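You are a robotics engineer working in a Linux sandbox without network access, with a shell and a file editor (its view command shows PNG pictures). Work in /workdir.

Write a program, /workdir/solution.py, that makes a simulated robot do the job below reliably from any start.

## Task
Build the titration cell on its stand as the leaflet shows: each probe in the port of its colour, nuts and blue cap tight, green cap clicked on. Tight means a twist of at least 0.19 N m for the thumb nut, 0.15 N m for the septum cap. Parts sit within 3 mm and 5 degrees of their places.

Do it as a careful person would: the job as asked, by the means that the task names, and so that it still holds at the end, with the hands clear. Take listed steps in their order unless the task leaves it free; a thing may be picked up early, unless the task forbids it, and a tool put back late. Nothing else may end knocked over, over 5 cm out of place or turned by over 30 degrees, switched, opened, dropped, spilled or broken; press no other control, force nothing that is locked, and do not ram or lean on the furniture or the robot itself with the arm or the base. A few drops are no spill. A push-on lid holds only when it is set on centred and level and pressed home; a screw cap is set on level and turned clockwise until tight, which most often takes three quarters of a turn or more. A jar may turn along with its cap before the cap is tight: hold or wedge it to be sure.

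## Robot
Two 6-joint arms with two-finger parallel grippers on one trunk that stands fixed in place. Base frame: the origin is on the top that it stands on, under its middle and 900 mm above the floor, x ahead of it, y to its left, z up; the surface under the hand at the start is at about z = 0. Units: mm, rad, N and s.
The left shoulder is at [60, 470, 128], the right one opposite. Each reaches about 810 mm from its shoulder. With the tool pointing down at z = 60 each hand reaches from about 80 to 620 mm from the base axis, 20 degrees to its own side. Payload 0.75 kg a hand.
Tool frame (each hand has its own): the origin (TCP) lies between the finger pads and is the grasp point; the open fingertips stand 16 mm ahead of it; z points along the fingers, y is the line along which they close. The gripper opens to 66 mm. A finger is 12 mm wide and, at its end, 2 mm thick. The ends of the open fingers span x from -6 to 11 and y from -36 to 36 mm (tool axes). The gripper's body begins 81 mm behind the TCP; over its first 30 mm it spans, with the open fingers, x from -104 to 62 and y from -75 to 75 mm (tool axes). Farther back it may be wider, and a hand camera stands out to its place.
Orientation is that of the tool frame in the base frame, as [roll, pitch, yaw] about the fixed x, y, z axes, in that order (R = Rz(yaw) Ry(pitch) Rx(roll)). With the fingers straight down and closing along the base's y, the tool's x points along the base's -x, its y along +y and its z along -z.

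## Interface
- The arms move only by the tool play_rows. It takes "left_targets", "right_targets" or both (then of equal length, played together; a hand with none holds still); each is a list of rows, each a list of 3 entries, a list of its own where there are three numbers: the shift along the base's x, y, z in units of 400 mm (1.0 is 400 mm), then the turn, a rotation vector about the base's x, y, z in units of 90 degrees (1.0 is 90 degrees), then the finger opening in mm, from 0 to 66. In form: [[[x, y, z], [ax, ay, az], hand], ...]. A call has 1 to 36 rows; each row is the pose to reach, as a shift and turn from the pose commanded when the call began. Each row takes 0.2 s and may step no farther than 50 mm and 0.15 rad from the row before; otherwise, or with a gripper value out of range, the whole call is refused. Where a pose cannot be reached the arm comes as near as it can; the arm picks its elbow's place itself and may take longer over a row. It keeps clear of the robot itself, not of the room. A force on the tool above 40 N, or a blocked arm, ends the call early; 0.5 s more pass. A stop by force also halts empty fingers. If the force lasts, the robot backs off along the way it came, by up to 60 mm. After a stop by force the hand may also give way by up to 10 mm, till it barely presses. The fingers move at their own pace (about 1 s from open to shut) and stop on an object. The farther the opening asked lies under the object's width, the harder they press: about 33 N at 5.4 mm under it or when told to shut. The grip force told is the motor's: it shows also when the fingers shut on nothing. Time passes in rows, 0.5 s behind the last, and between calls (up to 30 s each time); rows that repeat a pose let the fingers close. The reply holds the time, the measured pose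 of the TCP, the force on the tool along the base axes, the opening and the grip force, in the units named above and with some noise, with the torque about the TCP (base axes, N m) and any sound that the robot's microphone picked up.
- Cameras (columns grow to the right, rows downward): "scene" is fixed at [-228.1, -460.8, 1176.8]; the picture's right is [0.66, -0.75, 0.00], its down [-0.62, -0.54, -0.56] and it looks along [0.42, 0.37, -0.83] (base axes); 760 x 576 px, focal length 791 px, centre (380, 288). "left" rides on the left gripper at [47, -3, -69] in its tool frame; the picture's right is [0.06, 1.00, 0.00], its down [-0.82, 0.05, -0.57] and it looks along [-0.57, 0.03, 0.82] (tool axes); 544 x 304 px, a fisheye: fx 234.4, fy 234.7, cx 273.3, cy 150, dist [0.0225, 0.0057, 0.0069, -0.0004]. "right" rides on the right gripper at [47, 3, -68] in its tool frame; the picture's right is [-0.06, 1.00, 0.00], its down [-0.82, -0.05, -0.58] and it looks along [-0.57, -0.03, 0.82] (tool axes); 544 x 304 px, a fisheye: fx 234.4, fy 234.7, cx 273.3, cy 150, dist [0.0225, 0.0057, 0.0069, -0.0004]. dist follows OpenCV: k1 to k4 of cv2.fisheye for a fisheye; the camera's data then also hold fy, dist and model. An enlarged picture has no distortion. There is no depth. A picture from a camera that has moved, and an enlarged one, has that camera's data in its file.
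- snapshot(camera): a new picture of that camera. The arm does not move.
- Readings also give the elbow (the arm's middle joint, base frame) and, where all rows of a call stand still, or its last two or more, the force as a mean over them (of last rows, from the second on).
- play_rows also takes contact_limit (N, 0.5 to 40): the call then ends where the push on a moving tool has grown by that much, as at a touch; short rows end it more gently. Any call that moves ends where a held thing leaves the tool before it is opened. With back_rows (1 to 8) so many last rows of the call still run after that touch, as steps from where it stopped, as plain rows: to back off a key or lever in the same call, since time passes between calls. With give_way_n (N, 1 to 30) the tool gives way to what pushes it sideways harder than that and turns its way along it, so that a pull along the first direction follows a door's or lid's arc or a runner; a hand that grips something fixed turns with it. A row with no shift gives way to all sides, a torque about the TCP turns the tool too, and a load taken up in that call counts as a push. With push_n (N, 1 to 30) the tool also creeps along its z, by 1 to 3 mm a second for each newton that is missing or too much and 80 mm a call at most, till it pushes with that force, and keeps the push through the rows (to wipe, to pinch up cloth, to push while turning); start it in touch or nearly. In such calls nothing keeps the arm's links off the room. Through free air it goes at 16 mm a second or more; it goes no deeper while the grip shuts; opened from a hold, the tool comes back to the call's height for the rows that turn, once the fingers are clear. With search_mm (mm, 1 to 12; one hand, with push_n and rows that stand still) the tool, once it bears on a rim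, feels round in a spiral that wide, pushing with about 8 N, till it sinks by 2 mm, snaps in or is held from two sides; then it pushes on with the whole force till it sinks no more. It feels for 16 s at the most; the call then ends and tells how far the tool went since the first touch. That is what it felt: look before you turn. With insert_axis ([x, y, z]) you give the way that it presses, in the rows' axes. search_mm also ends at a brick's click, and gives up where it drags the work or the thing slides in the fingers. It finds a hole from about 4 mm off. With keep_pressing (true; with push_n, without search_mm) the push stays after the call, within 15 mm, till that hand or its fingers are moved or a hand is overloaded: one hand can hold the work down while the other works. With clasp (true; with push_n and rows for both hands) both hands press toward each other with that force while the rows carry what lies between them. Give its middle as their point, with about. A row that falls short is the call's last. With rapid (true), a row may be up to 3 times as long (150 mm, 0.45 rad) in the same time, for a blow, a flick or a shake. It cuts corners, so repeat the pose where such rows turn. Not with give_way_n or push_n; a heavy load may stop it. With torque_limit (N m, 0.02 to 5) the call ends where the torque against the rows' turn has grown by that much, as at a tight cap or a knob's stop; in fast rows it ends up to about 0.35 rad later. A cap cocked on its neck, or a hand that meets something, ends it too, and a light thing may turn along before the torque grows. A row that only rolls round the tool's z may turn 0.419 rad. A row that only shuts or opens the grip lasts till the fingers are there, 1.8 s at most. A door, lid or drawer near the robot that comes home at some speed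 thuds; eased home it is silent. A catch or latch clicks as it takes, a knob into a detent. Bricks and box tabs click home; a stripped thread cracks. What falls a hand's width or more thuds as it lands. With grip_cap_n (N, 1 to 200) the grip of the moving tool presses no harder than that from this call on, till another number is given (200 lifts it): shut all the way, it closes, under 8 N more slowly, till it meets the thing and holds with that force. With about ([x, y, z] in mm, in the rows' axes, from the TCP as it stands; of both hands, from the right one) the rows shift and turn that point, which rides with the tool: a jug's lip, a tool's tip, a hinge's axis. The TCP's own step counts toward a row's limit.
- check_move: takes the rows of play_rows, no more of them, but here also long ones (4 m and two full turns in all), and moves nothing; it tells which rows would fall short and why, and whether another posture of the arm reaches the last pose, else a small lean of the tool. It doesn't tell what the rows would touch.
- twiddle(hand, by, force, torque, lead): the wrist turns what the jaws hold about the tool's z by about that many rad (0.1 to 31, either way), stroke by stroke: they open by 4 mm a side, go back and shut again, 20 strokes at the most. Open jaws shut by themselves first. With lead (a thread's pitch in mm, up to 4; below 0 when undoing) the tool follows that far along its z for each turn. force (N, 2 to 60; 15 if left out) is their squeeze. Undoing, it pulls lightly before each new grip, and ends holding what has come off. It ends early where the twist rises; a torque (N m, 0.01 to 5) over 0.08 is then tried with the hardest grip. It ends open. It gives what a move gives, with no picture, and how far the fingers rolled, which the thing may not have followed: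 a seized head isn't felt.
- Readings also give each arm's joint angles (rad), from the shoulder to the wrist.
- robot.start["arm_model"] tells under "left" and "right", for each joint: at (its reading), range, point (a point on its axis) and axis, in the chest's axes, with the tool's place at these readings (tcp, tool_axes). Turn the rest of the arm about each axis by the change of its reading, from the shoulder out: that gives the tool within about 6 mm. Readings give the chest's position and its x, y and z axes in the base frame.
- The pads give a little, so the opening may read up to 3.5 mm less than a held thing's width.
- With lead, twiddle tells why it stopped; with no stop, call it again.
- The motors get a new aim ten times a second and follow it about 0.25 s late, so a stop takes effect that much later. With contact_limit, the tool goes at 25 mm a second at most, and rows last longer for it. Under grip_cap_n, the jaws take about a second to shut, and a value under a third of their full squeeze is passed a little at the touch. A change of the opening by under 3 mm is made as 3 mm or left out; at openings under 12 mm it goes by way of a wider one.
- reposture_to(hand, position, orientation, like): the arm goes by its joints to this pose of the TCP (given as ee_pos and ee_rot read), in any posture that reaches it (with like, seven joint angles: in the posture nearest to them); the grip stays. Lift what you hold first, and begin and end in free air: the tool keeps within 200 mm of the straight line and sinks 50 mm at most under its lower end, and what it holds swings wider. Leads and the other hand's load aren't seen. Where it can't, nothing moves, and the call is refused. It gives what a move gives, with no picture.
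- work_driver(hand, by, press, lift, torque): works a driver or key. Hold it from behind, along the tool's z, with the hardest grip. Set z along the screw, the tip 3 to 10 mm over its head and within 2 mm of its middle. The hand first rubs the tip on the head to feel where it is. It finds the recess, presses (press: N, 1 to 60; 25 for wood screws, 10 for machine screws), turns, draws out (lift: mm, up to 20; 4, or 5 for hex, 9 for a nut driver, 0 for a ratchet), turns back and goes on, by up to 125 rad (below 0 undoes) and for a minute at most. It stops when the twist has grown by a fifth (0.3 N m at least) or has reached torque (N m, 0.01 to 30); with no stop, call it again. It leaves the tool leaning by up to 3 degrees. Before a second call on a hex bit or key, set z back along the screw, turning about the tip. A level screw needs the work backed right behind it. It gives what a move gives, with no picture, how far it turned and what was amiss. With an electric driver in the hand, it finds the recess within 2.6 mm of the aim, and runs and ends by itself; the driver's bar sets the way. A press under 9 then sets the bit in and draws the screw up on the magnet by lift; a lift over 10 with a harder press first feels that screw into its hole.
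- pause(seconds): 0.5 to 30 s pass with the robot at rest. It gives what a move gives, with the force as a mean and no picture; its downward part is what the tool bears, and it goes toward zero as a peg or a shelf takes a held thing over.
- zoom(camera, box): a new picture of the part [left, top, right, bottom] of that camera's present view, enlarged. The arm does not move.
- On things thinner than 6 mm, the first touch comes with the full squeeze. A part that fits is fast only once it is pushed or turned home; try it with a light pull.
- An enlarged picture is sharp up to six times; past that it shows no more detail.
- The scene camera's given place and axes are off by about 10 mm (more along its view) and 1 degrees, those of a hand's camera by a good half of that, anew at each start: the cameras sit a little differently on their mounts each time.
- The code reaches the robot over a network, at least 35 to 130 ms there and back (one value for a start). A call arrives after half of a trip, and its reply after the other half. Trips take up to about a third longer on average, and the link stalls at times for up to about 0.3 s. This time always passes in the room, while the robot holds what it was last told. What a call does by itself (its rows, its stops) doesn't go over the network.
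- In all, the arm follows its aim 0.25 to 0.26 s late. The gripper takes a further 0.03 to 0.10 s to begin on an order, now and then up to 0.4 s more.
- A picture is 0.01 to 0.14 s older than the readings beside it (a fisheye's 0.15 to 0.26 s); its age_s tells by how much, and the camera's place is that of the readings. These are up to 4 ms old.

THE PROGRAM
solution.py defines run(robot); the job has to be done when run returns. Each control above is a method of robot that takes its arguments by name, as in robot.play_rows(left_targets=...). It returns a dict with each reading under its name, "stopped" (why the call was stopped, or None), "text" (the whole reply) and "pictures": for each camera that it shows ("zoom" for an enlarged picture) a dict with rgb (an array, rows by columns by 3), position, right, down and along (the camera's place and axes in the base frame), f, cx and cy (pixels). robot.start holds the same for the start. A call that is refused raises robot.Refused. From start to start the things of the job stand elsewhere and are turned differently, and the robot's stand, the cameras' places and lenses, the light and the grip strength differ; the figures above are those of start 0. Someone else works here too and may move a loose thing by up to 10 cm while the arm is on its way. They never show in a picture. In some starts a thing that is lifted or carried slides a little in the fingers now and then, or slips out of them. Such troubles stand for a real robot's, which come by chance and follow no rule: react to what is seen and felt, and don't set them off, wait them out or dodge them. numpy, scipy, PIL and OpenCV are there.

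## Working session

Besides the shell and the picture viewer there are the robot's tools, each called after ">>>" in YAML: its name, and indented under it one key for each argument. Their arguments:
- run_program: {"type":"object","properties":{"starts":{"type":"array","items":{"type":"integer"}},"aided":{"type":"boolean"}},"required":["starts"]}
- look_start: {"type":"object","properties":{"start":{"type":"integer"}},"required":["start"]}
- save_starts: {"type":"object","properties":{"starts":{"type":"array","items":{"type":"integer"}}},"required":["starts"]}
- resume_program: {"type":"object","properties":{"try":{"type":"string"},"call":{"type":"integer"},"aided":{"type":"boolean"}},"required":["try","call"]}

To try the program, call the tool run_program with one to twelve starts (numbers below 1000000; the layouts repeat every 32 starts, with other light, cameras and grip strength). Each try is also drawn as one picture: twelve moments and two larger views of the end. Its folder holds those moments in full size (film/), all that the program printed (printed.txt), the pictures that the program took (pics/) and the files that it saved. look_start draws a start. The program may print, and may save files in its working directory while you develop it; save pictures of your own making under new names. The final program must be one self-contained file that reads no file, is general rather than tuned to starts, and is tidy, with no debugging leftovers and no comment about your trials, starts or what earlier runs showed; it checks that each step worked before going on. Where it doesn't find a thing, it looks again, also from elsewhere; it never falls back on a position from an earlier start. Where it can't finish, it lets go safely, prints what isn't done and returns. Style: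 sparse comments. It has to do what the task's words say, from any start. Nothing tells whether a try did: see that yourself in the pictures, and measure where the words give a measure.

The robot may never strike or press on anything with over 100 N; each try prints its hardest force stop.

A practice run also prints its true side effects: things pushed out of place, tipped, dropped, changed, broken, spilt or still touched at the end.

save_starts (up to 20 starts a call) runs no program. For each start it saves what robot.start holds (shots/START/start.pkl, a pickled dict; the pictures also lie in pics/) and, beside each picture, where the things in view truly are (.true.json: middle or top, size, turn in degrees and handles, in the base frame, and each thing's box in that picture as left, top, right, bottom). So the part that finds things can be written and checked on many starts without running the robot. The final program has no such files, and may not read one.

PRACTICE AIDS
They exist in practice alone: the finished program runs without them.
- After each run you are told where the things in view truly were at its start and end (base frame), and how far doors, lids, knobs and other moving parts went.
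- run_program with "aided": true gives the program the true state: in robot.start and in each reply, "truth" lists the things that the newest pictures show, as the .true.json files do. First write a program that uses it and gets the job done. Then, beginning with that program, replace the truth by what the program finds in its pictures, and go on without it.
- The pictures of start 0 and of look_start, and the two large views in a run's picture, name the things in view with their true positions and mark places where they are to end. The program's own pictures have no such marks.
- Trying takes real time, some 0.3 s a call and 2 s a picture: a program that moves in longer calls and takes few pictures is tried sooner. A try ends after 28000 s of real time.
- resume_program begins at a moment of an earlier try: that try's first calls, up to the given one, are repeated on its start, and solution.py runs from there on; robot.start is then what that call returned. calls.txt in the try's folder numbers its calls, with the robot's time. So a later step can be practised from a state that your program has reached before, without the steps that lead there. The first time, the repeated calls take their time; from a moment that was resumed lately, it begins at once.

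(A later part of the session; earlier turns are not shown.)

```bash
cd /workdir; cat src/50_job.py
```

```text
# ---------------------------------------------------------------- looking

Sight = namedtuple("Sight", "seen missed")
WIDE = [100, 0, 444, 150]
TILES = [[x, y, x + 380, y + 288] for x, y in ((90, 30), (330, 130), (60, 200), (290, 288))]
# Views of the table from a hand: radius, bearing, height, tilt and roll.
OUTLOOKS = [(280, 10, 315, 0, 40), (450, -5, 340, 30, 0), (320, -35, 315, 0, -70),
            (450, -40, 340, 30, 0), (450, -72, 340, 25, 0), (300, -70, 315, 0, 70)]
PARKED = 240, 60, 315


def outlook(side, radius, bearing, z, tilt=0, roll=0):
    return posture(side, radius, bearing * DEG * SIDES[side], z, tilt * DEG, roll * DEG * SIDES[side])


def box_of(thing, T=None, grow=0.0):
    corners = thing.shape.corners
    return carry(thing.T if T is None else T, list(product(*zip(corners.min(0) - grow, corners.max(0) + grow))))


def cells_around(place):
    return np.array([(place[0] + x, place[1] + y, 0) for x in (-45, 45) for y in (-45, 45)])


class Lookout:
    """Takes pictures and moves the arms through free air."""

    def __init__(self, robot):
        self.robot, self.world = robot, World()
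        self.arms = {side: Arm(robot, limb) for side, limb in self.world.limbs.items()}
        self.lenses, self.chance = robot.start["pictures"], np.random.default_rng(0)

    def look(self, source, box=None):
        """Takes a picture and tells which known things it shows, or fails to show, in their places."""
        world = self.world
        if box is None:
            world.take_in(source, self.robot.snapshot(camera=source)["pictures"][source])
        else:
            world.take_in(source, self.robot.zoom(camera=source, box=box)["pictures"]["zoom"])
        if source in self.arms and not self.arms[source].held:
            world.see_fingers()
        matches = world.track_all().items()
        return Sight({thing for thing, match in matches if match.seen},
                     {thing for thing, match in matches if match.missed})

    def look_at(self, source, *points):
        lens, scene = self.lenses[source], source == "scene"
        points = carry(inv((self.world.scene if scene else self.world.limbs[source].mount).T), np.vstack(points))
        angle = np.arccos(unit(points)[:, 2:])
        uv = unit(points[:, :2]) * (np.tan(angle) if scene else angle) * lens["f"] + (lens["cx"], lens["cy"])
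        bounds = np.array([(0, 0), (760, 576)] if scene else [(80, 0), (464, 220)])
        half = np.clip(np.ptp(uv, axis=0) / 2 + 8, 50, np.ptp(bounds, axis=0) / 2)
        middle = np.clip((uv.min(0) + uv.max(0)) / 2, bounds[0] + half, bounds[1] - half)
        return self.look(source, [int(v) for v in (*(middle - half), *(middle + half))])

    def travel(self, arm, goal, opening=None):
        """Goes to a posture, once the other arm is out of the way."""
        for other in self.arms.values():
            if other is not arm:
                self.park(other)
        self.go(arm, goal, opening or arm.opening)

    def go(self, arm, goal, opening):
        arm.withdraw()
        other = next(other.limb for other in self.arms.values() if other is not arm)
        room, load = Room(self.world, arm.side, {arm.held: None}, other.bodies() + [(finger_shapes(66), other.T)]), None
        if arm.held:
            load = with_margin(carry(arm.held.local, arm.held.shape.surface(8)))
        way = room.route(arm.limb.angles, goal, max(opening, arm.limb.width), load)
        arm.opening = opening
        arm.go(*way)

    def park(self, arm):
        goal = outlook(arm.side, *PARKED)
        if joint_travel(arm.limb.angles, goal) > 100:
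            self.go(arm, goal, arm.opening)

    def survey(self):
        """Finds all things and, from seeing them with each hand, the errors of the arms.
        Tells whether the stand is among them."""
        world = self.world
        for side, arm in self.arms.items():
            arm.go(posture(side, 290, arm.limb.angles[0], 315), outlook(side, *PARKED))
        for box in [None] + TILES:
            self.look("scene", box)
            world.discover_all()
        for side, arm in self.arms.items():
            for view in OUTLOOKS:
                arm.go(outlook(side, *view))
                self.look(side, WIDE)
                world.discover_all()
            arm.go(outlook(side, *PARKED))
        self.look("scene")
        world.discover_all()
        views = self.views(TABLE.mean(0))
        while not world.is_surveyed() and next(views, None):
            world.discover_all(credit=2)
        return world["stand"].known

    def check_table(self):
        """Notices things that someone has moved."""
        for thing in self.look("scene").missed:
            if thing.parent is GROUND and thing not in self.look_at("scene", box_of(thing, grow=110)).seen:
                self.world.discover(thing, cells_around(thing.middle))

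    def views(self, place):
        """Takes one picture after another, first of the surroundings of a place and then of all."""
        yield self.look_at("scene", place + circle(170, 0, n=8))
        for side in sorted(SIDES, key=lambda side: reach(side, place)):
            arm = self.arms[side]
            goals = [outlook(side, *view + self.chance.uniform(-1, 1, 5) * (20, 4, 15, 6, 50)) for view in OUTLOOKS]
            for goal in sorted(filter(arm.limb.allows, goals), key=lambda q: norm(chain(side, q)[-1, :3, 3] - place)):
                with suppress(Trouble):
                    self.travel(arm, goal)
                    yield self.look(side, WIDE)
            self.park(arm)
            for box in TILES:
                yield self.look("scene", box)

    def find(self, thing):
        """Searches for a thing that is not where it was."""
        world, doubt = self.world, spread(2, 8 * (thing.shape.turn > 0), 1.5, 3)
        world.declare(thing, False)
        thing.attach(GROUND)
        thing.tilt = 0
        for _ in self.views(thing.middle):
            if world.recover(thing, thing.haunts.items(), doubt) or thing.kind not in SLOTS and world.discover(thing):
                return
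        raise Trouble(f"the {thing.kind} cannot be found")

    def sight(self, arm, thing):
        """Looks at a thing with the hand's camera; it, or what it stands on, may have been moved meanwhile."""
        tips = carry(arm.limb.tool.T, [(0, y * (arm.limb.width / 2 + 14), z) for y in (-1, 1) for z in (TIP, -10)])
        for grow in (8, 25, 40):
            sight = self.look_at(arm.side, box_of(thing, grow=grow), tips)
            if self.world.reconsider(thing):
                raise Trouble(f"the {thing.kind} does not lie as it seemed to")
            if thing in sight.seen or thing.kind == "glass" and thing.fitted:
                return
            suspect = thing if self.world.marker(thing.base) in sight.seen else thing.base
            suspect.unsettle()
        if thing.parent is GROUND and thing in self.look_at("scene", box_of(thing, grow=60)).seen:
            return
        self.find(suspect)
        raise Trouble(f"the {thing.kind} was not where it had been")

    def locate_stand(self, arm):
        """Measures anew where the stand is, with the scene camera and a hand's."""
        stand = self.world["stand"]
        marker = self.world.marker(stand)
        for _ in range(3):
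            sights = [self.look_at(source, box_of(stand, grow=30)) for source in ("scene", arm.side)]
            if any(marker in sight.seen for sight in sights):
                return
            stand.unsettle()
        self.find(stand)


# ---------------------------------------------------------------- handling parts

# How a part may have swivelled between the fingertips.
PIVOTS = [np.eye(4)] + [pose(8 * EZ, axis * angle * DEG) @ pose(-8 * EZ)
                        for axis in (EX, EY) for angle in (-30, -20, -10, 10, 20, 30)]


class Hands(Lookout):
    def settle(self, arm, part, goal, within, any_yaw=False):
        """Steers part, a pose in the tool frame, till it is sideways within so many mm of the goal."""
        for upward in (1.6, 2, 2.4, 2.8):
            arm.steer(part, goal, any_yaw=any_yaw)
            miss = pose_miss(arm.limb.tool.T @ part, goal)
            if norm(miss[3:5]) < within and abs(miss[5]) < upward:
                return
        if norm(miss[3:]) > 8:
            raise Trouble("the hand does not get to its place")

    def overlook(self, arm, thing, plan):
        """Brings the open hand above a thing and looks at it."""
        def above():
            room = room_for(self.world, arm.side, thing, thing.parent)
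            return room.some_stance([thing.T @ plan.grip], plan.hold.opening, plan.hold.lift).above

        self.travel(arm, above(), plan.hold.opening)
        self.sight(arm, thing)
        if joint_travel(arm.limb.angles, above()) > 45:
            raise Trouble(f"the {thing.kind} was not where it had been")

    def approach(self, arm, thing, plan):
        """Brings the open fingers round a thing."""
        hold, grip = plan.hold, plan.grip
        self.overlook(arm, thing, plan)
        arm.exit = EZ, (thing.T @ grip)[:3, 3] + EZ * hold.lift
        hover = min(thing.shape.height - hold.tips, 24) + 9
        arm.steer(inv(grip), pose(EZ * hover) @ thing.T, any_yaw=False, step=14)
        self.sight(arm, thing)
        if norm((arm.limb.tool.T - thing.T @ grip)[:2, 3]) > 16:
            raise Trouble(f"the {thing.kind} was not where it had been")
        self.settle(arm, inv(grip), thing.T, 1.0)

    def pick(self, arm, thing, plan):
        self.approach(arm, thing, plan)
        arm.relax()
        thing.tilt_votes = {}
        if not arm.pinch(plan.hold):
            thing.unsettle()
            raise Trouble(f"the fingers missed the {thing.kind}")
        if thing.parent is GROUND:
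            thing.origin = thing.T
        thing.attach(arm.limb.tool)
        if plan.hold.leans[1:]:
            thing.loosen(spread(4, 12 * (thing.shape.turn > 0), 2, 1))
        thing.loosen(spread(2.5, 2, 1, 1) if plan.hold.wall else spread(1, 3 * (thing.shape.turn > 0), .8, .5))
        arm.held, arm.held_width = thing, arm.limb.width

    def watch(self, arm, seat, source):
        """Measures where the held part sits in the fingers and where its seat is."""
        thing, base = arm.held, seat.parent.base
        thing.loosen(spread(.3, .2, .2, .2))
        for grow in (0, 12, 24):
            grow += 20 * (source == "scene")
            sight = self.look_at(source, box_of(thing, grow=grow + 6), box_of(thing, seat.T, grow + 22))
            astray = base and self.world.marker(base) in sight.missed
            if not astray and (source == "scene" or thing not in sight.missed):
                return
            if astray:
                base.unsettle()
            else:
                guesses = [(thing.parent, pivot @ thing.local) for pivot in PIVOTS]
                self.world.recover(thing, guesses, spread(4, 5 * (thing.shape.turn > 0), 4, 3))
        if astray:
            self.locate_stand(arm)

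    def insert(self, arm, seat, hold):
        """Carries the held part to its seat and gets it past the mouth."""
        def goal(height):
            return seat.parent.T @ seat.local(height) @ turn

        def lower(*heights, **more):
            arm.steer(thing.local, *map(goal, heights), any_yaw=any_yaw, **more)

        def entered():
            return not seat.mouth or thing.snapped or seat.offset(thing)[2] < seat.inside

        thing = arm.held
        any_yaw, turns = not (seat.keyed or seat.sunk), seat.turns(inv(thing.local))
        arm.withdraw()
        self.check_table()
        for _ in range(3):
            stance = room_for(self.world, arm.side, thing, seat.parent).some_stance(
                [seat.T @ turn @ inv(thing.local) for turn in turns], hold.width + hold.release, seat.column)
            turn, before = turns[stance.index], seat.T[:3, 3]
            self.travel(arm, stance.above)
            self.watch(arm, seat, arm.side)
            tilt, aside, _ = seat.offset(thing)
            if norm(seat.T[:3, 3] - before) < 12 and aside < 20 and tilt < 9 * DEG:
                break
        if seat.parent is not GROUND:
            thing.haunts[seat.parent] = seat.local() @ turn
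        arm.exit = EZ, arm.limb.tool.T[:3, 3]
        if seat.column > seat.mouth + 50:
            lower(seat.column - 5, 85 if seat.sunk else seat.mouth + 28, step=16)
            self.watch(arm, seat, arm.side)
        for _ in range(3):
            lower(seat.mouth + 9)
            self.watch(arm, seat, "scene")
            self.watch(arm, seat, arm.side)
            self.settle(arm, thing.local, goal(seat.mouth + 3.5), .6, any_yaw)
            with suppress(Stopped):
                lower(max(seat.inside - 3.5, -1), step=4, touch=True)
            if not entered():
                arm.press(arm.limb.angles, seat.push)
            if not (entered() or seat.glass):
                arm.feel_for_hole(8)
            if entered():
                return
            arm.shift(EZ * 10)
            thing.loosen(spread(2, 1 - any_yaw, 1, 1))
            seat.parent.base.loosen(spread(0, .5, 1, 0))
        raise Trouble(f"the {thing.kind} does not go in")

    def place(self, arm, seat, hold):
        """Sets the held part into its seat, presses it home and lets go of it."""
        thing = arm.held
        if seat.glass or not seat.guides(thing):
            self.insert(arm, seat, hold)
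        if seat.offset(thing)[2] > seat.slack + 1:
            with suppress(Stopped):
                arm.shift(-EZ * seat.offset(thing)[2], step=5, touch=True, contact_limit=20)
        start = arm.limb.angles
        if seat.push:
            arm.press(start, seat.push)
        if seat.snaps and not thing.snapped:
            arm.press(start, 32)
        high = max(seat.offset(thing)[2] - 1, 0)
        arm.relax()
        arm.held = None
        thing.attach(seat.parent)
        arm.set_opening(hold.width + hold.release)
        if seat.parent is GROUND:
            thing.reset(GROUND, pose((*thing.T[:2, 3], seat.T[2, 3]), EZ * yaw_of(thing.T)),
                        spread(.5, 8 * (thing.shape.turn > 0), 2.5, .5))
        else:
            thing.reset(seat.parent, pose(seat.local(high / 2)[:3, 3], EZ * yaw_of(thing.local)),
                        spread(min(.8 + high, 4), 3 * (thing.shape.turn > 0), seat.play, 1 + high))
        if seat.glass:
            seat.glass.loosen(spread(0, 0, 1.2, 0))
        if seat.sunk:
            arm.exit_along_fingers(hold.lift)

    def inspect(self, arm, thing):
        """Looks how a part sits that has been let go. Glass hardly shows, nor does what lies in it."""
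        arm.withdraw()
        for _ in range(3):
            sights = [self.look_at(source, box_of(thing, grow=30)) for source in (arm.side, "scene")]
            cocked = thing.kind == "seal ring" and thing in sights[0].missed
            if any(thing in sight.seen for sight in sights) and not cocked or thing.kind in ("glass", "cross"):
                return
            thing.loosen(spread(2, 0, 1.5, 4))
        if all(thing in sight.missed for sight in sights):
            self.find(thing)

    def put_away(self, arm, hold):
        """Sets the held part down in its slot of the rack, or on a free spot of the table."""
        thing = arm.held
        if thing.kind in SLOTS:
            seats = [slot_seat(self.world, thing.kind, thing.haunts[self.world["rack"]])] * 2
        else:
            spots = sorted(free_spots(self.world, thing, []),
                           key=lambda spot: max(reach(arm.side, spot[0]), 450) - 2 * min(spot[1], 70))
            seats = [Seat(thing.kind, GROUND, T, column=hold.lift, push=0)
                     for T in [thing.origin] + [pose(place) for place, _ in spots[:300:10]]]
        for seat in seats:
            if arm.held:
                with suppress(Trouble):
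                    self.place(arm, seat, hold)

    def let_go(self, arm):
        """Lowers the held part onto whatever is below it and opens the fingers."""
        thing = arm.held
        with suppress(Stopped):
            arm.shift(-EZ * carry(thing.T, thing.shape.corners)[:, 2].min(), touch=True, contact_limit=20)
        arm.relax()
        arm.held, arm.exit = None, (EZ, arm.limb.tool.T[:3, 3] + EZ * 80)
        thing.attach(GROUND)
        arm.set_opening(arm.limb.width + 10)

    def set_upright(self, thing):
        """Sees from nearby how a toppled part lies, turns it toward upright and sets it down on a free spot."""
        holds = [] if thing.tilt_votes else [HOLDS[thing.kind], HOLDS[thing.kind].cramped(thing.shape)]
        for plan in islice((plan for hold in holds for plan in plan_picks(self.world, thing, thing.T, hold)), 1):
            self.overlook(self.arms[plan.side], thing, plan)
        plan, above, tilt = plan_righting(self.world, thing)
        arm = self.arms[plan.side]
        self.pick(arm, thing, plan)
        try:
            self.travel(arm, above)
        finally:
            if arm.held:
                self.let_go(arm)
        place, yaw = thing.middle * (1, 1, 0), np.arctan2(-thing.T[0, 1], thing.T[1, 1])
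        height, doubt = self.world.ground_at(thing, place)
        thing.tilt = tilt
        thing.reset(GROUND, pose(place + EZ * height, EZ * yaw), doubt + spread(0, 12 * (tilt > 0), 4, 0))

    def transfer(self, thing, seat, plan):
        """Takes a thing to a seat; if that fails, it is put away again."""
        arm = self.arms[plan.side]
        try:
            self.pick(arm, thing, plan)
            self.place(arm, seat, plan.hold)
        except Trouble:
            if arm.held:
                self.put_away(arm, plan.hold)
            raise
        if thing.fitted and not seat.thread:
            self.inspect(arm, thing)

    def turn(self, thing, thread, turns, easy=0.0):
        """Screws a nut or cap down by so many turns or till it is tight. Returns whether it is."""
        if not thing.fitted:
            raise Trouble(f"the {thing.kind} has come off")
        plan = plan_turn(self.world, thing)
        arm = self.arms[plan.side]
        if arm.exit is None or norm(pose_miss(arm.limb.tool.T, thing.T @ plan.grip)[3:]) > 2.5 \
                or angle_between(arm.limb.tool.T[:3, 2], -thing.T[:3, 2]) > 2 * DEG:
            self.approach(arm, thing, plan)
        try:
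            went, tight = arm.screw(plan.hold, thread, turns * 2 * np.pi, easy * 2 * np.pi)
        except Trouble:
            arm.set_opening(plan.hold.opening)
            arm.withdraw()
            raise
        thing.local = thing.local @ pose(-EZ * thread.pitch * went / (2 * np.pi))
        thing.loosen(spread(0, 0, 0, .8))
        thing.base.loosen(spread(0, 3, 2, 0))
        arm.withdraw()
        self.locate_stand(arm)
        return tight

    def pull(self, drag):
        """Draws the stand over the table by one of its rods."""
        def foot():
            return pose(carry(stand.T, drag.rod))

        stand = self.world["stand"]
        shift, plan = plan_pull(self.world, drag.rod, drag.shift) or (None, None)
        if not plan:
            raise Trouble("there is no room to pull the stand")
        arm, before = self.arms[plan.side], foot()
        stance = Room(self.world, arm.side).some_stance([foot() @ plan.grip], ROD.opening, ROD.lift, slant=True)
        self.travel(arm, stance.above, ROD.opening)
        self.locate_stand(arm)
        if norm(foot() - before) > 12:
            raise Trouble("the stand was not where it had been")
        arm.exit_along_fingers(0)
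        arm.steer(np.eye(4), backed(foot() @ plan.grip, 25, True), any_yaw=False)
        self.look_at(arm.side, box_of(stand))
        self.settle(arm, np.eye(4), foot() @ plan.grip, 1.5)
        if not arm.pinch(ROD):
            raise Trouble("the fingers missed the rod")
        start = arm.limb.tool.T[:3, 3]
        with suppress(Stopped):
            arm.haul(pulled(arm.side, foot(), shift) @ plan.grip, (6, 9, 12), 7)
        shift = (arm.limb.tool.T[:3, 3] - start) * (1, 1, 0)
        stand.reset(GROUND, trail(stand.T, drag.rod, shift, 200), spread(.15, 12, 14, .2))
        arm.relax()
        arm.set_opening(ROD.opening)
        arm.exit_along_fingers(ROD.lift)
        arm.withdraw()
        self.locate_stand(arm)

    def slide(self, goal):
        """Slides the rack over the table by its bar."""
        rack, plan = self.world["rack"], plan_bar(self.world, goal)
        if not plan:
            raise Trouble("there is no room to slide the rack")
        arm = self.arms[plan.side]
        self.approach(arm, rack, plan)
        if not arm.pinch(BAR):
            raise Trouble("the fingers missed the rack")
        held = inv(arm.limb.tool.T) @ rack.T
        with suppress(Stopped):
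            arm.haul(goal @ inv(held), (1.5, 3.5), 1.5)
        arm.relax()
        T = arm.limb.tool.T @ held
        rack.reset(GROUND, pose((*T[:2, 3], 0), EZ * yaw_of(T)), spread(.15, 3, 5, .2))
        arm.set_opening(BAR.opening)
        arm.exit = EZ, arm.limb.tool.T[:3, 3] + EZ * BAR.lift
        arm.withdraw()
        self.sight(arm, rack)


# ---------------------------------------------------------------- the job

class Job(Hands):
    def __init__(self, robot):
        super().__init__(robot)
        self.seats = seats(self.world)
        self.todo = list(self.seats)

    def persist(self, step, tries):
        """Repeats a step till it tells that it is done."""
        reason = "a step has failed again and again"
        for _ in range(tries):
            try:
                if step():
                    return
            except Trouble as trouble:
                reason = trouble
                if any(arm.held for arm in self.arms.values()):
                    break
        raise Trouble(reason)

    def need(self, *things):
        """Makes sure that things are found and stand upright."""
        for thing in things:
            if not thing.known:
                self.find(thing)
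            if thing.tilt:
                self.set_upright(thing)
            if thing.tilt:
                raise Trouble(f"the {thing.kind} does not stand upright")

    def clear_way(self, mover, drag):
        for thing in drag.blocking:
            self.need(thing)
            avoid = [(mover.shape, T) for T in drag.swept]
            move = plan_relay(self.world, thing, drag.swept[0][:3, 3], avoid=avoid)
            if not move:
                raise Trouble(f"the {thing.kind} cannot be cleared out of the {mover.kind}'s way")
            self.transfer(thing, *move)

    def bring_stand(self):
        """Pulls the stand, while it is empty, to where an upright hand can turn its nuts."""
        stand = self.world["stand"]
        self.need(stand, self.world["rack"])
        drag = site_room(self.world, stand.T) < 4 and plan_drag(self.world)
        if drag:
            self.clear_way(stand, drag)
            self.pull(drag)
        return not drag

    def bring_rack(self):
        """Slides the rack to where one hand can take each probe to its port."""
        rack = self.world["rack"]
        self.need(self.world["stand"], rack)
        drag = plan_slide(self.world, [seat.kind for seat in self.todo if seat.kind in SLOTS])
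        if drag:
            self.clear_way(rack, drag)
            rack.origin = rack.T if rack.origin is None else rack.origin
            self.slide(drag.swept[0])
        return not drag

    def rack_in_place(self):
        rack = self.world["rack"]
        return rack.origin is None or norm(pose_miss(rack.T, rack.origin) * (0, 0, 120, 1, 1, 0)) < 22

    def return_rack(self):
        rack = self.world["rack"]
        if not self.rack_in_place():
            self.need(rack)
            self.slide(rack.origin)
        return self.rack_in_place()

    def fit(self, seat):
        """Brings a part to its seat and takes it again, twice at most, if it does not sit right.
        A nut or cap is screwed down, short of tight."""
        def step():
            self.need(seat.parent.base, thing.base, thing)
            if not thing.fitted:
                move = plan_move(self.world, thing, seat, plans)
                if not move:
                    self.check_table()
                    self.find(thing)
                    raise Trouble(f"no arm can bring the {thing.kind} to its place")
                plans.append(move[1])
                self.transfer(thing, *move)
            elif not seat.has(thing):
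                hold = plans[-1].hold
                retakes.append(plans[-1]._replace(hold=replace(hold, spare=hold.release + 1)))
                self.transfer(thing, seat, retakes[-1])
            if seat.thread and seat.has(thing):
                self.turn(thing, seat.thread, seat.thread.turns, seat.thread.turns - .6)
            nearly = thing.fitted and seat.offset(thing)[2] < seat.slack + 2 and not seat.snaps
            return seat.has(thing) or nearly and len(retakes) > 1

        thing = min((t for t in self.world.things if t.kind == seat.kind and not t.fitted),
                    key=lambda t: (not t.known, norm(t.middle - seat.T[:3, 3])))
        plans, retakes = [], []
        self.persist(step, 14)
        return thing

    def fasten(self, last, thread):
        """Tightens all of a kind in turn, once the last is on, so that the head stays level."""
        others = [thing for thing in self.world.things if thing.kind == last.kind and thing is not last]
        if all(thing.fitted for thing in others):
            for thing in [last] + others + [last] * bool(others):
                self.persist(lambda: self.turn(thing, thread, 2.5), 7)

    def build(self):
        while self.todo:
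            waiting = [seat for seat in self.todo if seat.kind in SLOTS]
            seat = self.todo[0]
            if seat is self.seats[0]:
                self.persist(self.bring_stand, 16)
            if seat in waiting:
                self.persist(self.bring_rack, 6)
                seat = plan_order(self.world, waiting)[0]
            thing = self.fit(seat)
            if seat.thread:
                self.fasten(thing, seat.thread)
            self.todo.remove(seat)

    def finish(self):
        """Lets go, puts the rack back, takes the hands away, and returns what is not done."""
        for arm in self.arms.values():
            with suppress(Trouble):
                if arm.held:
                    self.let_go(arm)
        with suppress(Trouble):
            self.persist(self.return_rack, 5)
        for arm in self.arms.values():
            with suppress(Trouble):
                self.park(arm)
        loose = [thing.kind for thing in self.world.things if not thing.fitted]
        left = [seat.kind for seat in self.seats if seat in self.todo or seat.kind in loose]
        return left + ["putting the rack back"] * (not self.rack_in_place())
```

```bash
cd /workdir; cat src/15_parts.py src/30_belief.py src/40_arm.py
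```

```text
# ---------------------------------------------------------------- the parts

DECK, HEAD_HEIGHT, ROD_TOP, PLATE, RACK_TOP = 36.0, 125.0, 153.0, 14.4, 74.5
RODS = [polar(66, a * DEG)[:2] for a in (90, 210, 330)]
PORTS = {name: polar(30, a * DEG)[:2] for name, a in
         (("electrode", 45), ("drying tube", 135), ("dosing tip", 225), ("drain tube", 315))}
PORT_MARKS = [mark for at, colour, inner in zip(PORTS.values(), (BLUE, GREEN, YELLOW, RED), (7.5, 8.5, 6, 6))
              for mark in (rim(inner + 4, PLATE, colour, at), rim(inner, PLATE, colour, at, (-1, 0)))]
SLOTS = {"drain tube": (-75, 80, 8), "drying tube": (-25, 80, 61),
         "dosing tip": (25, 80, 8), "electrode": (75, 80, 8)}


def stand_shape():
    solids = [block((-80, 80), (-85, 85), (0, DECK), BEIGE, 3.8),
              lathe([(46.2, DECK), (46.2, DECK + 6)], SLATE, bore=39.2, lip=(0, 2))]
    solids += [lathe([(3, DECK), (3, ROD_TOP - 2), (1.8, ROD_TOP)], STEEL, at) for at in RODS]
    return Shape(solids, turn=2 * np.pi)


def head_shape():
    plan = np.array([carry(rot(a * DEG * EZ), [x, y, 0])[:2] for a in (0, 120, 240)
                     for x, y in ((3.2, 77.6), (-3.2, 77.6), (8.6, 74.4), (-8.6, 74.4), (0, -53))])
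    plate = Solid([(x, y, z) for x, y in plan for z in (0, PLATE)], GREY)
    return Shape([plate, drum(10.5, PLATE - 1, 32, .8)], PORT_MARKS, 2 * np.pi)


def rack_shape():
    legs = [block((x - 3.8, x + 3.8), (60.3, 99.7), (3, 60), GREY) for x in (-101, 101)]
    return Shape([block((-125, 125), (-110, 110), (0, 3), GREY),
                  block((-104.8, 104.8), (60.3, 99.7), (59, RACK_TOP), GREY, 1), *legs], turn=2 * np.pi)


def glass_shape(colour):
    return Shape([lathe([(29.2, 19), (47.2, 40), (47.2, 81.3)], colour),
                  lathe([(29.2, 0), (29.2, 19)], colour)])


def bars(length, width, zs, colour, bevel):
    return [block((-length, length), (-width, width), zs, colour, bevel, rot(EZ * yaw)) for yaw in (0, np.pi / 2)]


def tube_probe(colour):
    return Shape([lathe([(7.05, 66), (7.05, 108.5), (5.55, 110)], colour), drum(2, 0, 66, .5)])


def nut_shape(stub=None):
    return Shape([drum(13.2, 6, 17, .85, SOOT), drum(7, 0, 6, .3, stub)], [rim(3.3, 17, BLACK)])


def drying_tube_shape():
    solids = [lathe([(12.1, 16.2), (12.1, 26.7)], GREEN), lathe([(12.1, 26.7), (12.1, 67)], ORANGE),
              drum(12, 66.8, 71, .1), drum(8.7, 71, 80, .5), drum(6.5, 0, 16, .5)]
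    return Shape(solids, [rim(12.1, z, colour, out=(0, 1), faces=((1, 0), (-1, 0)))
                          for z, colour in ((26.7, GREEN), (66.9, ORANGE))])


SHAPES = {
    "stand": stand_shape(),
    "rack": rack_shape(),
    "head": head_shape(),
    "seal ring": Shape([drum(50, 7, 12, .6, ORANGE, bore=39), drum(42.6, 0, 7, .6, ORANGE, bore=39)]),
    "centring ring": Shape([drum(38.8, 0, 16, 1, BLACK, bore=30.65, lip=(1.45, 1.45))]),
    "glass": glass_shape(GLASS),
    "blue cap": Shape([drum(15.65, 0, 21.2, 1, BLUE)], [rim(5.4, 21.2, BLACK)]),
    "green cap": Shape([lathe([(12, 0), (12.4, .5), (12.4, 13.3), (10.6, 15.1)], GREEN),
                        drum(3, 15, 19, .8, GREEN)]),
    "septum": Shape([drum(9.7, 6.1, 14, .7, RED), drum(6.1, 0, 6.1, 1.1, RED)]),
    "nut": nut_shape(),
    "cross": Shape(bars(18.3, 4.3, (9.5, 11.5), WHITE, .9) + bars(19, 5, (0, 9), None, 1), turn=np.pi / 2),
    "drain tube": tube_probe(RED),
    "dosing tip": tube_probe(YELLOW),
    "electrode": Shape([lathe([(8, 66), (8, 107), (6.9, 108.1)], BLUE), drum(4.8, 108, 118, .8),
                        drum(5, 0, 66, .5)]),
    "drying tube": drying_tube_shape(),
}
# The shapes of small parts by the tilts (degrees) at which they lie when they have toppled.
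TOPPLED = {kind: {tilt: (nut_shape(YELLOW) if kind == "nut" else SHAPES[kind]).toppled(tilt) for tilt in tilts}
           for kind, tilts in (("nut", (47, 90, 180)), ("septum", (58, 90)), ("blue cap", (90,)), ("green cap", (90,)))}
# What a hand's camera sees of the cross on the table and in the glass, and of the glass: its rim or mirroring floor.
CROSS_NEAR = Shape(bars(19, 5, (0, 12), WHITE, 2.8), reverse=.5)
CROSS_TOP = Shape(bars(17.6, 3.6, (10.5, 11), WHITE, .2), trim=lambda p: abs(p[:, :2]).max(1) > 4.4)
GLASS_RIM = Shape([drum(5, 0, 1, .1)], [rim(47.2, 81.3, GLASS * 1.5)])
GLASS_FLOOR = Shape([drum(5, 0, 1, .1)], [rim(26.8, 4, .3 * GREY - BEIGE)])
# The foot of a probe does not show against its port, which has the same colour.
PROBE_TOPS = {kind: Shape(SHAPES[kind].solids, trim=lambda p: p[:, 2] > 84)
              for kind in ("drain tube", "dosing tip", "electrode")}
# From how many sides a body looks alike, and the finer marks that tell these apart.
TELLTALES = {"stand": (4, Shape(SHAPES["stand"].solids[2:])), "head": (3, Shape(SHAPES["head"].solids[1:], PORT_MARKS))}


# ---------------------------------------------------------------- what is believed

def spread(tilt=0.0, yaw=0.0, side=0.0, up=0.0):
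    return np.array([tilt * DEG, tilt * DEG, yaw * DEG, side, side, up])


class Belief:
    """One Kalman filter over the errors of the arms, the cameras and the places of all things."""
    SIZE = 200

    def __init__(self):
        self.P = np.zeros((self.SIZE, self.SIZE))
        self.members, self.used = [], 0

    def enrol(self, member, size):
        member.index = slice(self.used, self.used + size)
        self.used += size
        self.members.append(member)

    def relate(self, frame, thing):
        """The thing's pose in the frame, and how its error (own axes) hangs on the state."""
        T = thing.T
        J = adjoint(inv(T)) @ (thing.jacobian() - frame.jacobian())
        return inv(frame.T) @ T, J

    def correct(self, J, info, pull):
        """Takes in a measure of J x, in information form."""
        PJ = self.P @ J.T
        mix = np.linalg.inv(np.eye(len(J)) + info @ J @ PJ)
        change = PJ @ mix @ pull
        self.P -= PJ @ mix @ info @ PJ.T
        # Large corrections leave errors of second order behind.
        self.P = (self.P + self.P.T) / 2 + np.diag((.04 * change) ** 2)
        for member in self.members:
            member.nudge(change[member.index])

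    def blend(self, index, rows, sigma=0.0):
        """Replaces the errors at index by rows @ state plus fresh noise."""
        self.P[index] = rows @ self.P
        self.P[:, index] = self.P @ rows.T
        self.P[index, index] += np.diag(np.ones(len(rows)) * sigma ** 2)


class Ground:
    T, base = np.eye(4), None

    def jacobian(self):
        return np.zeros((6, Belief.SIZE))


GROUND = Ground()


class Frame:
    """An uncertain pose relative to a parent."""

    def __init__(self, belief, parent=GROUND, local=np.eye(4), sigma=0.0):
        self.belief = belief
        belief.enrol(self, 6)
        self.reset(parent, local, sigma)

    @property
    def T(self):
        return self.parent.T @ self.local

    def jacobian(self):
        J = self.parent.jacobian()
        J[:, self.index] += adjoint(self.T)
        return J

    def nudge(self, change):
        self.local = self.local @ exp(change)

    def loosen(self, sigma, keep=1.0):
        self.belief.blend(self.index, np.eye(Belief.SIZE)[self.index] * keep, sigma)

    def reset(self, parent, local, sigma):
        self.parent, self.local = parent, local
        self.loosen(sigma, 0.0)

    def attach(self, parent):
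        self.local, J = self.belief.relate(parent, self)
        self.belief.blend(self.index, J)
        self.parent = parent

    def rides_on(self, frame):
        return self.parent is frame or isinstance(self.parent, Frame) and self.parent.rides_on(frame)


# ---------------------------------------------------------------- moving an arm

class Stopped(Trouble):
    """The robot ended a move early."""


def along(start, miss, share):
    return pose(start[:3, 3] + miss[3:] * share, miss[:3] * share) @ rot(log(start)[:3])


class Arm:
    """Moves a limb. Its joints are soft and stick, so each is led by its slack in the way it goes."""
    SLACK = np.array([2.2, 3, 7, 1.7, 3.2, 1.6]) / 1000
    SLACK_PER_LOAD = np.array([0, 1.35, 0, 0, 0, 0]) / 1000
    SAG = np.array([0, -2.8, -2, 0, -5, 0]) / 1000
    STIFFNESS = np.array([43, 300, 250, 10, 40, 10])

    def __init__(self, robot, limb):
        self.robot, self.limb, self.side = robot, limb, limb.side
        self.opening, self.held, self.held_width, self.exit = 66.0, None, 0.0, None
        self.take(robot.start)
        self.rebase()

    def take(self, reply):
        side = self.side
        turn = Rotation.from_euler("xyz", reply[side + "_ee_rot"]).as_rotvec()
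        q = np.array(reply[side + "_joint angles"])[[0, 1, 3, 4, 5, 6]] * SIGNS[side]
        self.limb.read(follow(side, q, pose(reply[side + "_ee_pos"], turn)))
        self.limb.age()
        self.limb.width, self.reply = reply[side + "_width"], reply

    def lead(self, q, way=0.0):
        load = gravity_load(chain(self.side, q))
        return q + self.SAG * load + way * (self.SLACK + self.SLACK_PER_LOAD * abs(load))

    def rebase(self):
        """Guesses the commanded pose, from which rows count; the next moves correct the guess."""
        self.aim, self.doubt = chain(self.side, self.lead(self.limb.q))[-1], 20.0

    def play(self, aims, **limits):
        """Commands joint angles, one set per row, or more rows where the steps are too long.
        Returns whether all rows were within reach."""
        poses = [self.aim]
        for T in (chain(self.side, q)[-1] for q in aims):
            start, miss = poses[-1], pose_miss(poses[-1], T)
            count = int(max(norm(miss[:3]) / .125, norm(miss[3:]) / 48)) + 1
            poses += [along(start, miss, (k + 1) / count) for k in range(count)]
        reached = True
        while len(poses) > 1:
            steps = (pose_miss(self.aim, T) for T in poses[1:37])
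            steps = list(takewhile(lambda step: norm(step[:3]) < 1.8, steps))
            poses = poses[len(steps):]
            reached &= self.send(steps, **limits)
            if self.reply["stopped"]:
                raise Stopped(self.reply["stopped"])
        return reached

    def send(self, steps, **limits):
        """Plays turns and shifts from the commanded pose. Returns whether they ran to their end."""
        rows = [[(step[3:] / 400).tolist(), (step[:3] / (np.pi / 2)).tolist(), float(self.opening)] for step in steps]
        try:
            self.take(self.robot.play_rows(**{self.side + "_targets": rows}, **limits))
        except self.robot.Refused as refusal:
            raise Trouble(f"a move was refused: {refusal}") from refusal
        self.aim = along(self.aim, steps[-1], 1)
        ended = self.reply["stopped"] or "out of reach" in self.reply["text"] or "push_n" in limits
        if ended:
            self.rebase()
        if self.held and "snap" in self.reply.get("heard", ""):
            self.held.snapped = True
        if self.held and (self.limb.width < .5 * self.held_width or "left the tool" in self.reply["text"]):
            thing, self.held, thing.known = self.held, None, False
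            thing.attach(GROUND)
            raise Trouble(f"the {thing.kind} has slipped out of the fingers")
        return not ended

    def move(self, path, force=np.zeros(3), touch=False, **limits):
        """Goes through true joint angles, one set per row, and brings a force to bear over the first rows."""
        start = anchor = self.limb.q
        aims, zone = [], .0012
        for row, q in enumerate(map(self.limb.as_read, path), 1):
            anchor, frames = np.clip(anchor, q - zone, q + zone), chain(self.side, q)
            strain = force @ joint_twists(frames, frames[-1, :3, 3])[3:] / 1000 / self.STIFFNESS
            aims.append(self.lead(q, (q - anchor) / zone) + strain * min(1, row / (norm(force) // 4 + 1)))
        reached = self.play(aims + aims[-1:] * (3 if abs(q - start)[3] > .02 else 1), **limits)
        if reached and not (force.any() or touch):
            self.doubt += .06 + min(joint_travel(start, q) / 400, 1)
            gain = self.doubt / (self.doubt + 1)
            late = np.where(abs(q - anchor) > .9 * zone, q - self.limb.q, 0).clip(-.08, .08)
            miss = pose_miss(chain(self.side, q)[-1], chain(self.side, q - late)[-1])
            self.aim, self.doubt = along(self.aim, miss, gain), gain

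    def go(self, *waypoints):
        """Moves by the joints, easing off at each waypoint."""
        path = [self.limb.angles]
        for q in waypoints:
            shares = np.linspace(0, np.pi, int(joint_travel(path[-1], q) / 32) + 3)[1:]
            path += list(path[-1] + np.outer((1 - np.cos(shares)) / 2, q - path[-1]))
        self.move(path[1:])
        if joint_travel(self.limb.angles, path[-1]) > 70:
            raise Stopped("the arm fell short")

    def steer(self, part, *goals, any_yaw=True, step=10.0, **more):
        """Brings part, a pose in the tool frame, to each goal in a straight line, as far as the elbow stays bent."""
        part, path = self.limb.tool.local @ part, [self.limb.angles]
        for goal in goals:
            start = chain(self.side, path[-1])[-1] @ part
            miss = pose_miss(start, goal)
            if any_yaw:
                miss[:3] = swing(start[:3, 2], goal[:3, 2])
            count = int(max(norm(miss[3:]) / step, norm(miss[:3]) / .05)) + 2
            for share in np.sin(np.arange(1, count + 1) / count * np.pi / 2):
                path.append(follow(self.side, path[-1], along(start, miss, share), part, any_yaw))
        self.move(list(takewhile(lambda q: q[2] > LOWEST[2], path[1:])) or path[:1], **more)

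    def shift(self, by, **more):
        self.steer(np.eye(4), pose(by) @ self.limb.tool.T, any_yaw=False, **more)

    def exit_along_fingers(self, length):
        self.exit = -self.limb.tool.T[:3, 2], carry(self.limb.tool.T, -EZ * length)

    def withdraw(self):
        """Leaves a narrow place, slowly at first, in the direction and as far as the point noted for that."""
        if self.exit:
            (way, point), T = self.exit, self.limb.tool.T
            lengths = np.unique(np.clip(way @ (point - T[:3, 3]), 0, (4, 12, 300)))
            self.steer(np.eye(4), *(pose(way * length) @ T for length in lengths), any_yaw=False, step=14)
            self.exit = None

    def set_opening(self, opening):
        self.opening = opening
        self.send(np.zeros((1, 6)))

    def pinch(self, hold):
        """Shuts the fingers and tells whether they hold something of the right width; else they open again."""
        self.set_opening(0)
        if max(hold.width - 4.5, 1) < self.limb.width < hold.width + 4:
            return True
        self.set_opening(hold.opening)
        return False

    def relax(self):
        self.play([self.lead(self.limb.q)] * 2)

    def press(self, start, newtons):
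        """Presses straight down from the joint angles start."""
        with suppress(Stopped):
            q = follow(self.side, start, pose(-EZ) @ chain(self.side, start)[-1])
            self.move([q] * int(newtons // 4 + 2), -EZ * newtons)

    def haul(self, goal, forces, lift):
        """Slowly draws a load to a pose of the tool, harder while it lags, and lifts it with so many newtons."""
        start, path = self.limb.tool.T, [self.limb.angles]
        miss = pose_miss(start, goal)
        for share in np.linspace(0, 1, int(norm(miss[3:]) / 4) + 2):
            path.append(follow(self.side, path[-1], along(start, miss, share), self.limb.tool.local))
        way = unit(miss[3:])
        for newtons in forces:
            self.move(path, way * newtons + EZ * lift)
            if pose_miss(self.limb.tool.T, goal)[3:] @ way < 8:
                return
            path = path[-1:] * 6

    def feel_for_hole(self, newtons):
        self.send(np.zeros((2, 6)), push_n=newtons, search_mm=5, insert_axis=[0, 0, -1])

    def roll(self, by, pace, shift=np.zeros(3), **limits):
        """Shifts the hand and then turns the wrist."""
        shares = np.linspace(0, 1, int(abs(by) / pace) + 2)[0 if shift.any() else 1:]
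        return self.send([np.r_[self.aim[:3, 2] * by * share, shift] for share in shares], **limits)

    def screw(self, hold, thread, angle, easy):
        """Turns what stands between the open fingers clockwise, stroke by stroke, by angle or till it is tight.
        Over the angle easy it is sure to run freely. Returns how far it went and whether it is tight."""
        went, tight, first, lead = 0.0, False, self.limb.T[:3, 3], -EZ * thread.pitch / (2 * np.pi)
        self.relax()
        while went < angle - .2 and not tight:
            drift = self.limb.T[:3, 3] - (first + lead * went)
            self.roll(max(-2.7, min(self.limb.q[5], 2.6 - (angle - went))) - self.limb.q[5], .4, -drift / 2)
            if not self.pinch(hold):
                raise Trouble("the fingers found nothing to turn")
            start, end = self.limb.q[5], min(2.6, self.limb.q[5] + angle - went)
            while self.limb.q[5] < end - .15 and not tight:
                free = min(easy - went + start, end) - self.limb.q[5]
                by, pace = (free, .38) if free > .8 else (min(end - self.limb.q[5], 2.7), .08)
                if not self.roll(by, pace, lead * by, torque_limit=.15):
                    tight = self.tighten(thread.torque)
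            went += self.limb.q[5] - start
            self.set_opening(hold.width + 9)
        return went, tight

    def tighten(self, torque):
        """Turns on in small steps while the twist is building up. Returns whether it has reached torque,
        or stays near it where the pads slide."""
        twists, start = [], self.limb.T[:3, 3]
        while self.limb.q[5] < 2.85 and len(twists) < 30:
            self.roll(.1 if twists[1:] and twists[-1] < torque - .07 else .05, .03)
            twists.append(self.reply[self.side + "_moment"][2])
            if any(len(twists) >= count and np.mean(twists[-count:]) > share * torque
                   for count, share in ((1, 1.3), (2, 1), (4, .88), (8, .82))):
                return True
            if norm(self.limb.T[:3, 3] - start) > 4:
                raise Trouble("the fingers creep off what they turn")
            if len(twists) > 2 and max(twists[-2:]) < .09:
                break
        return False
```

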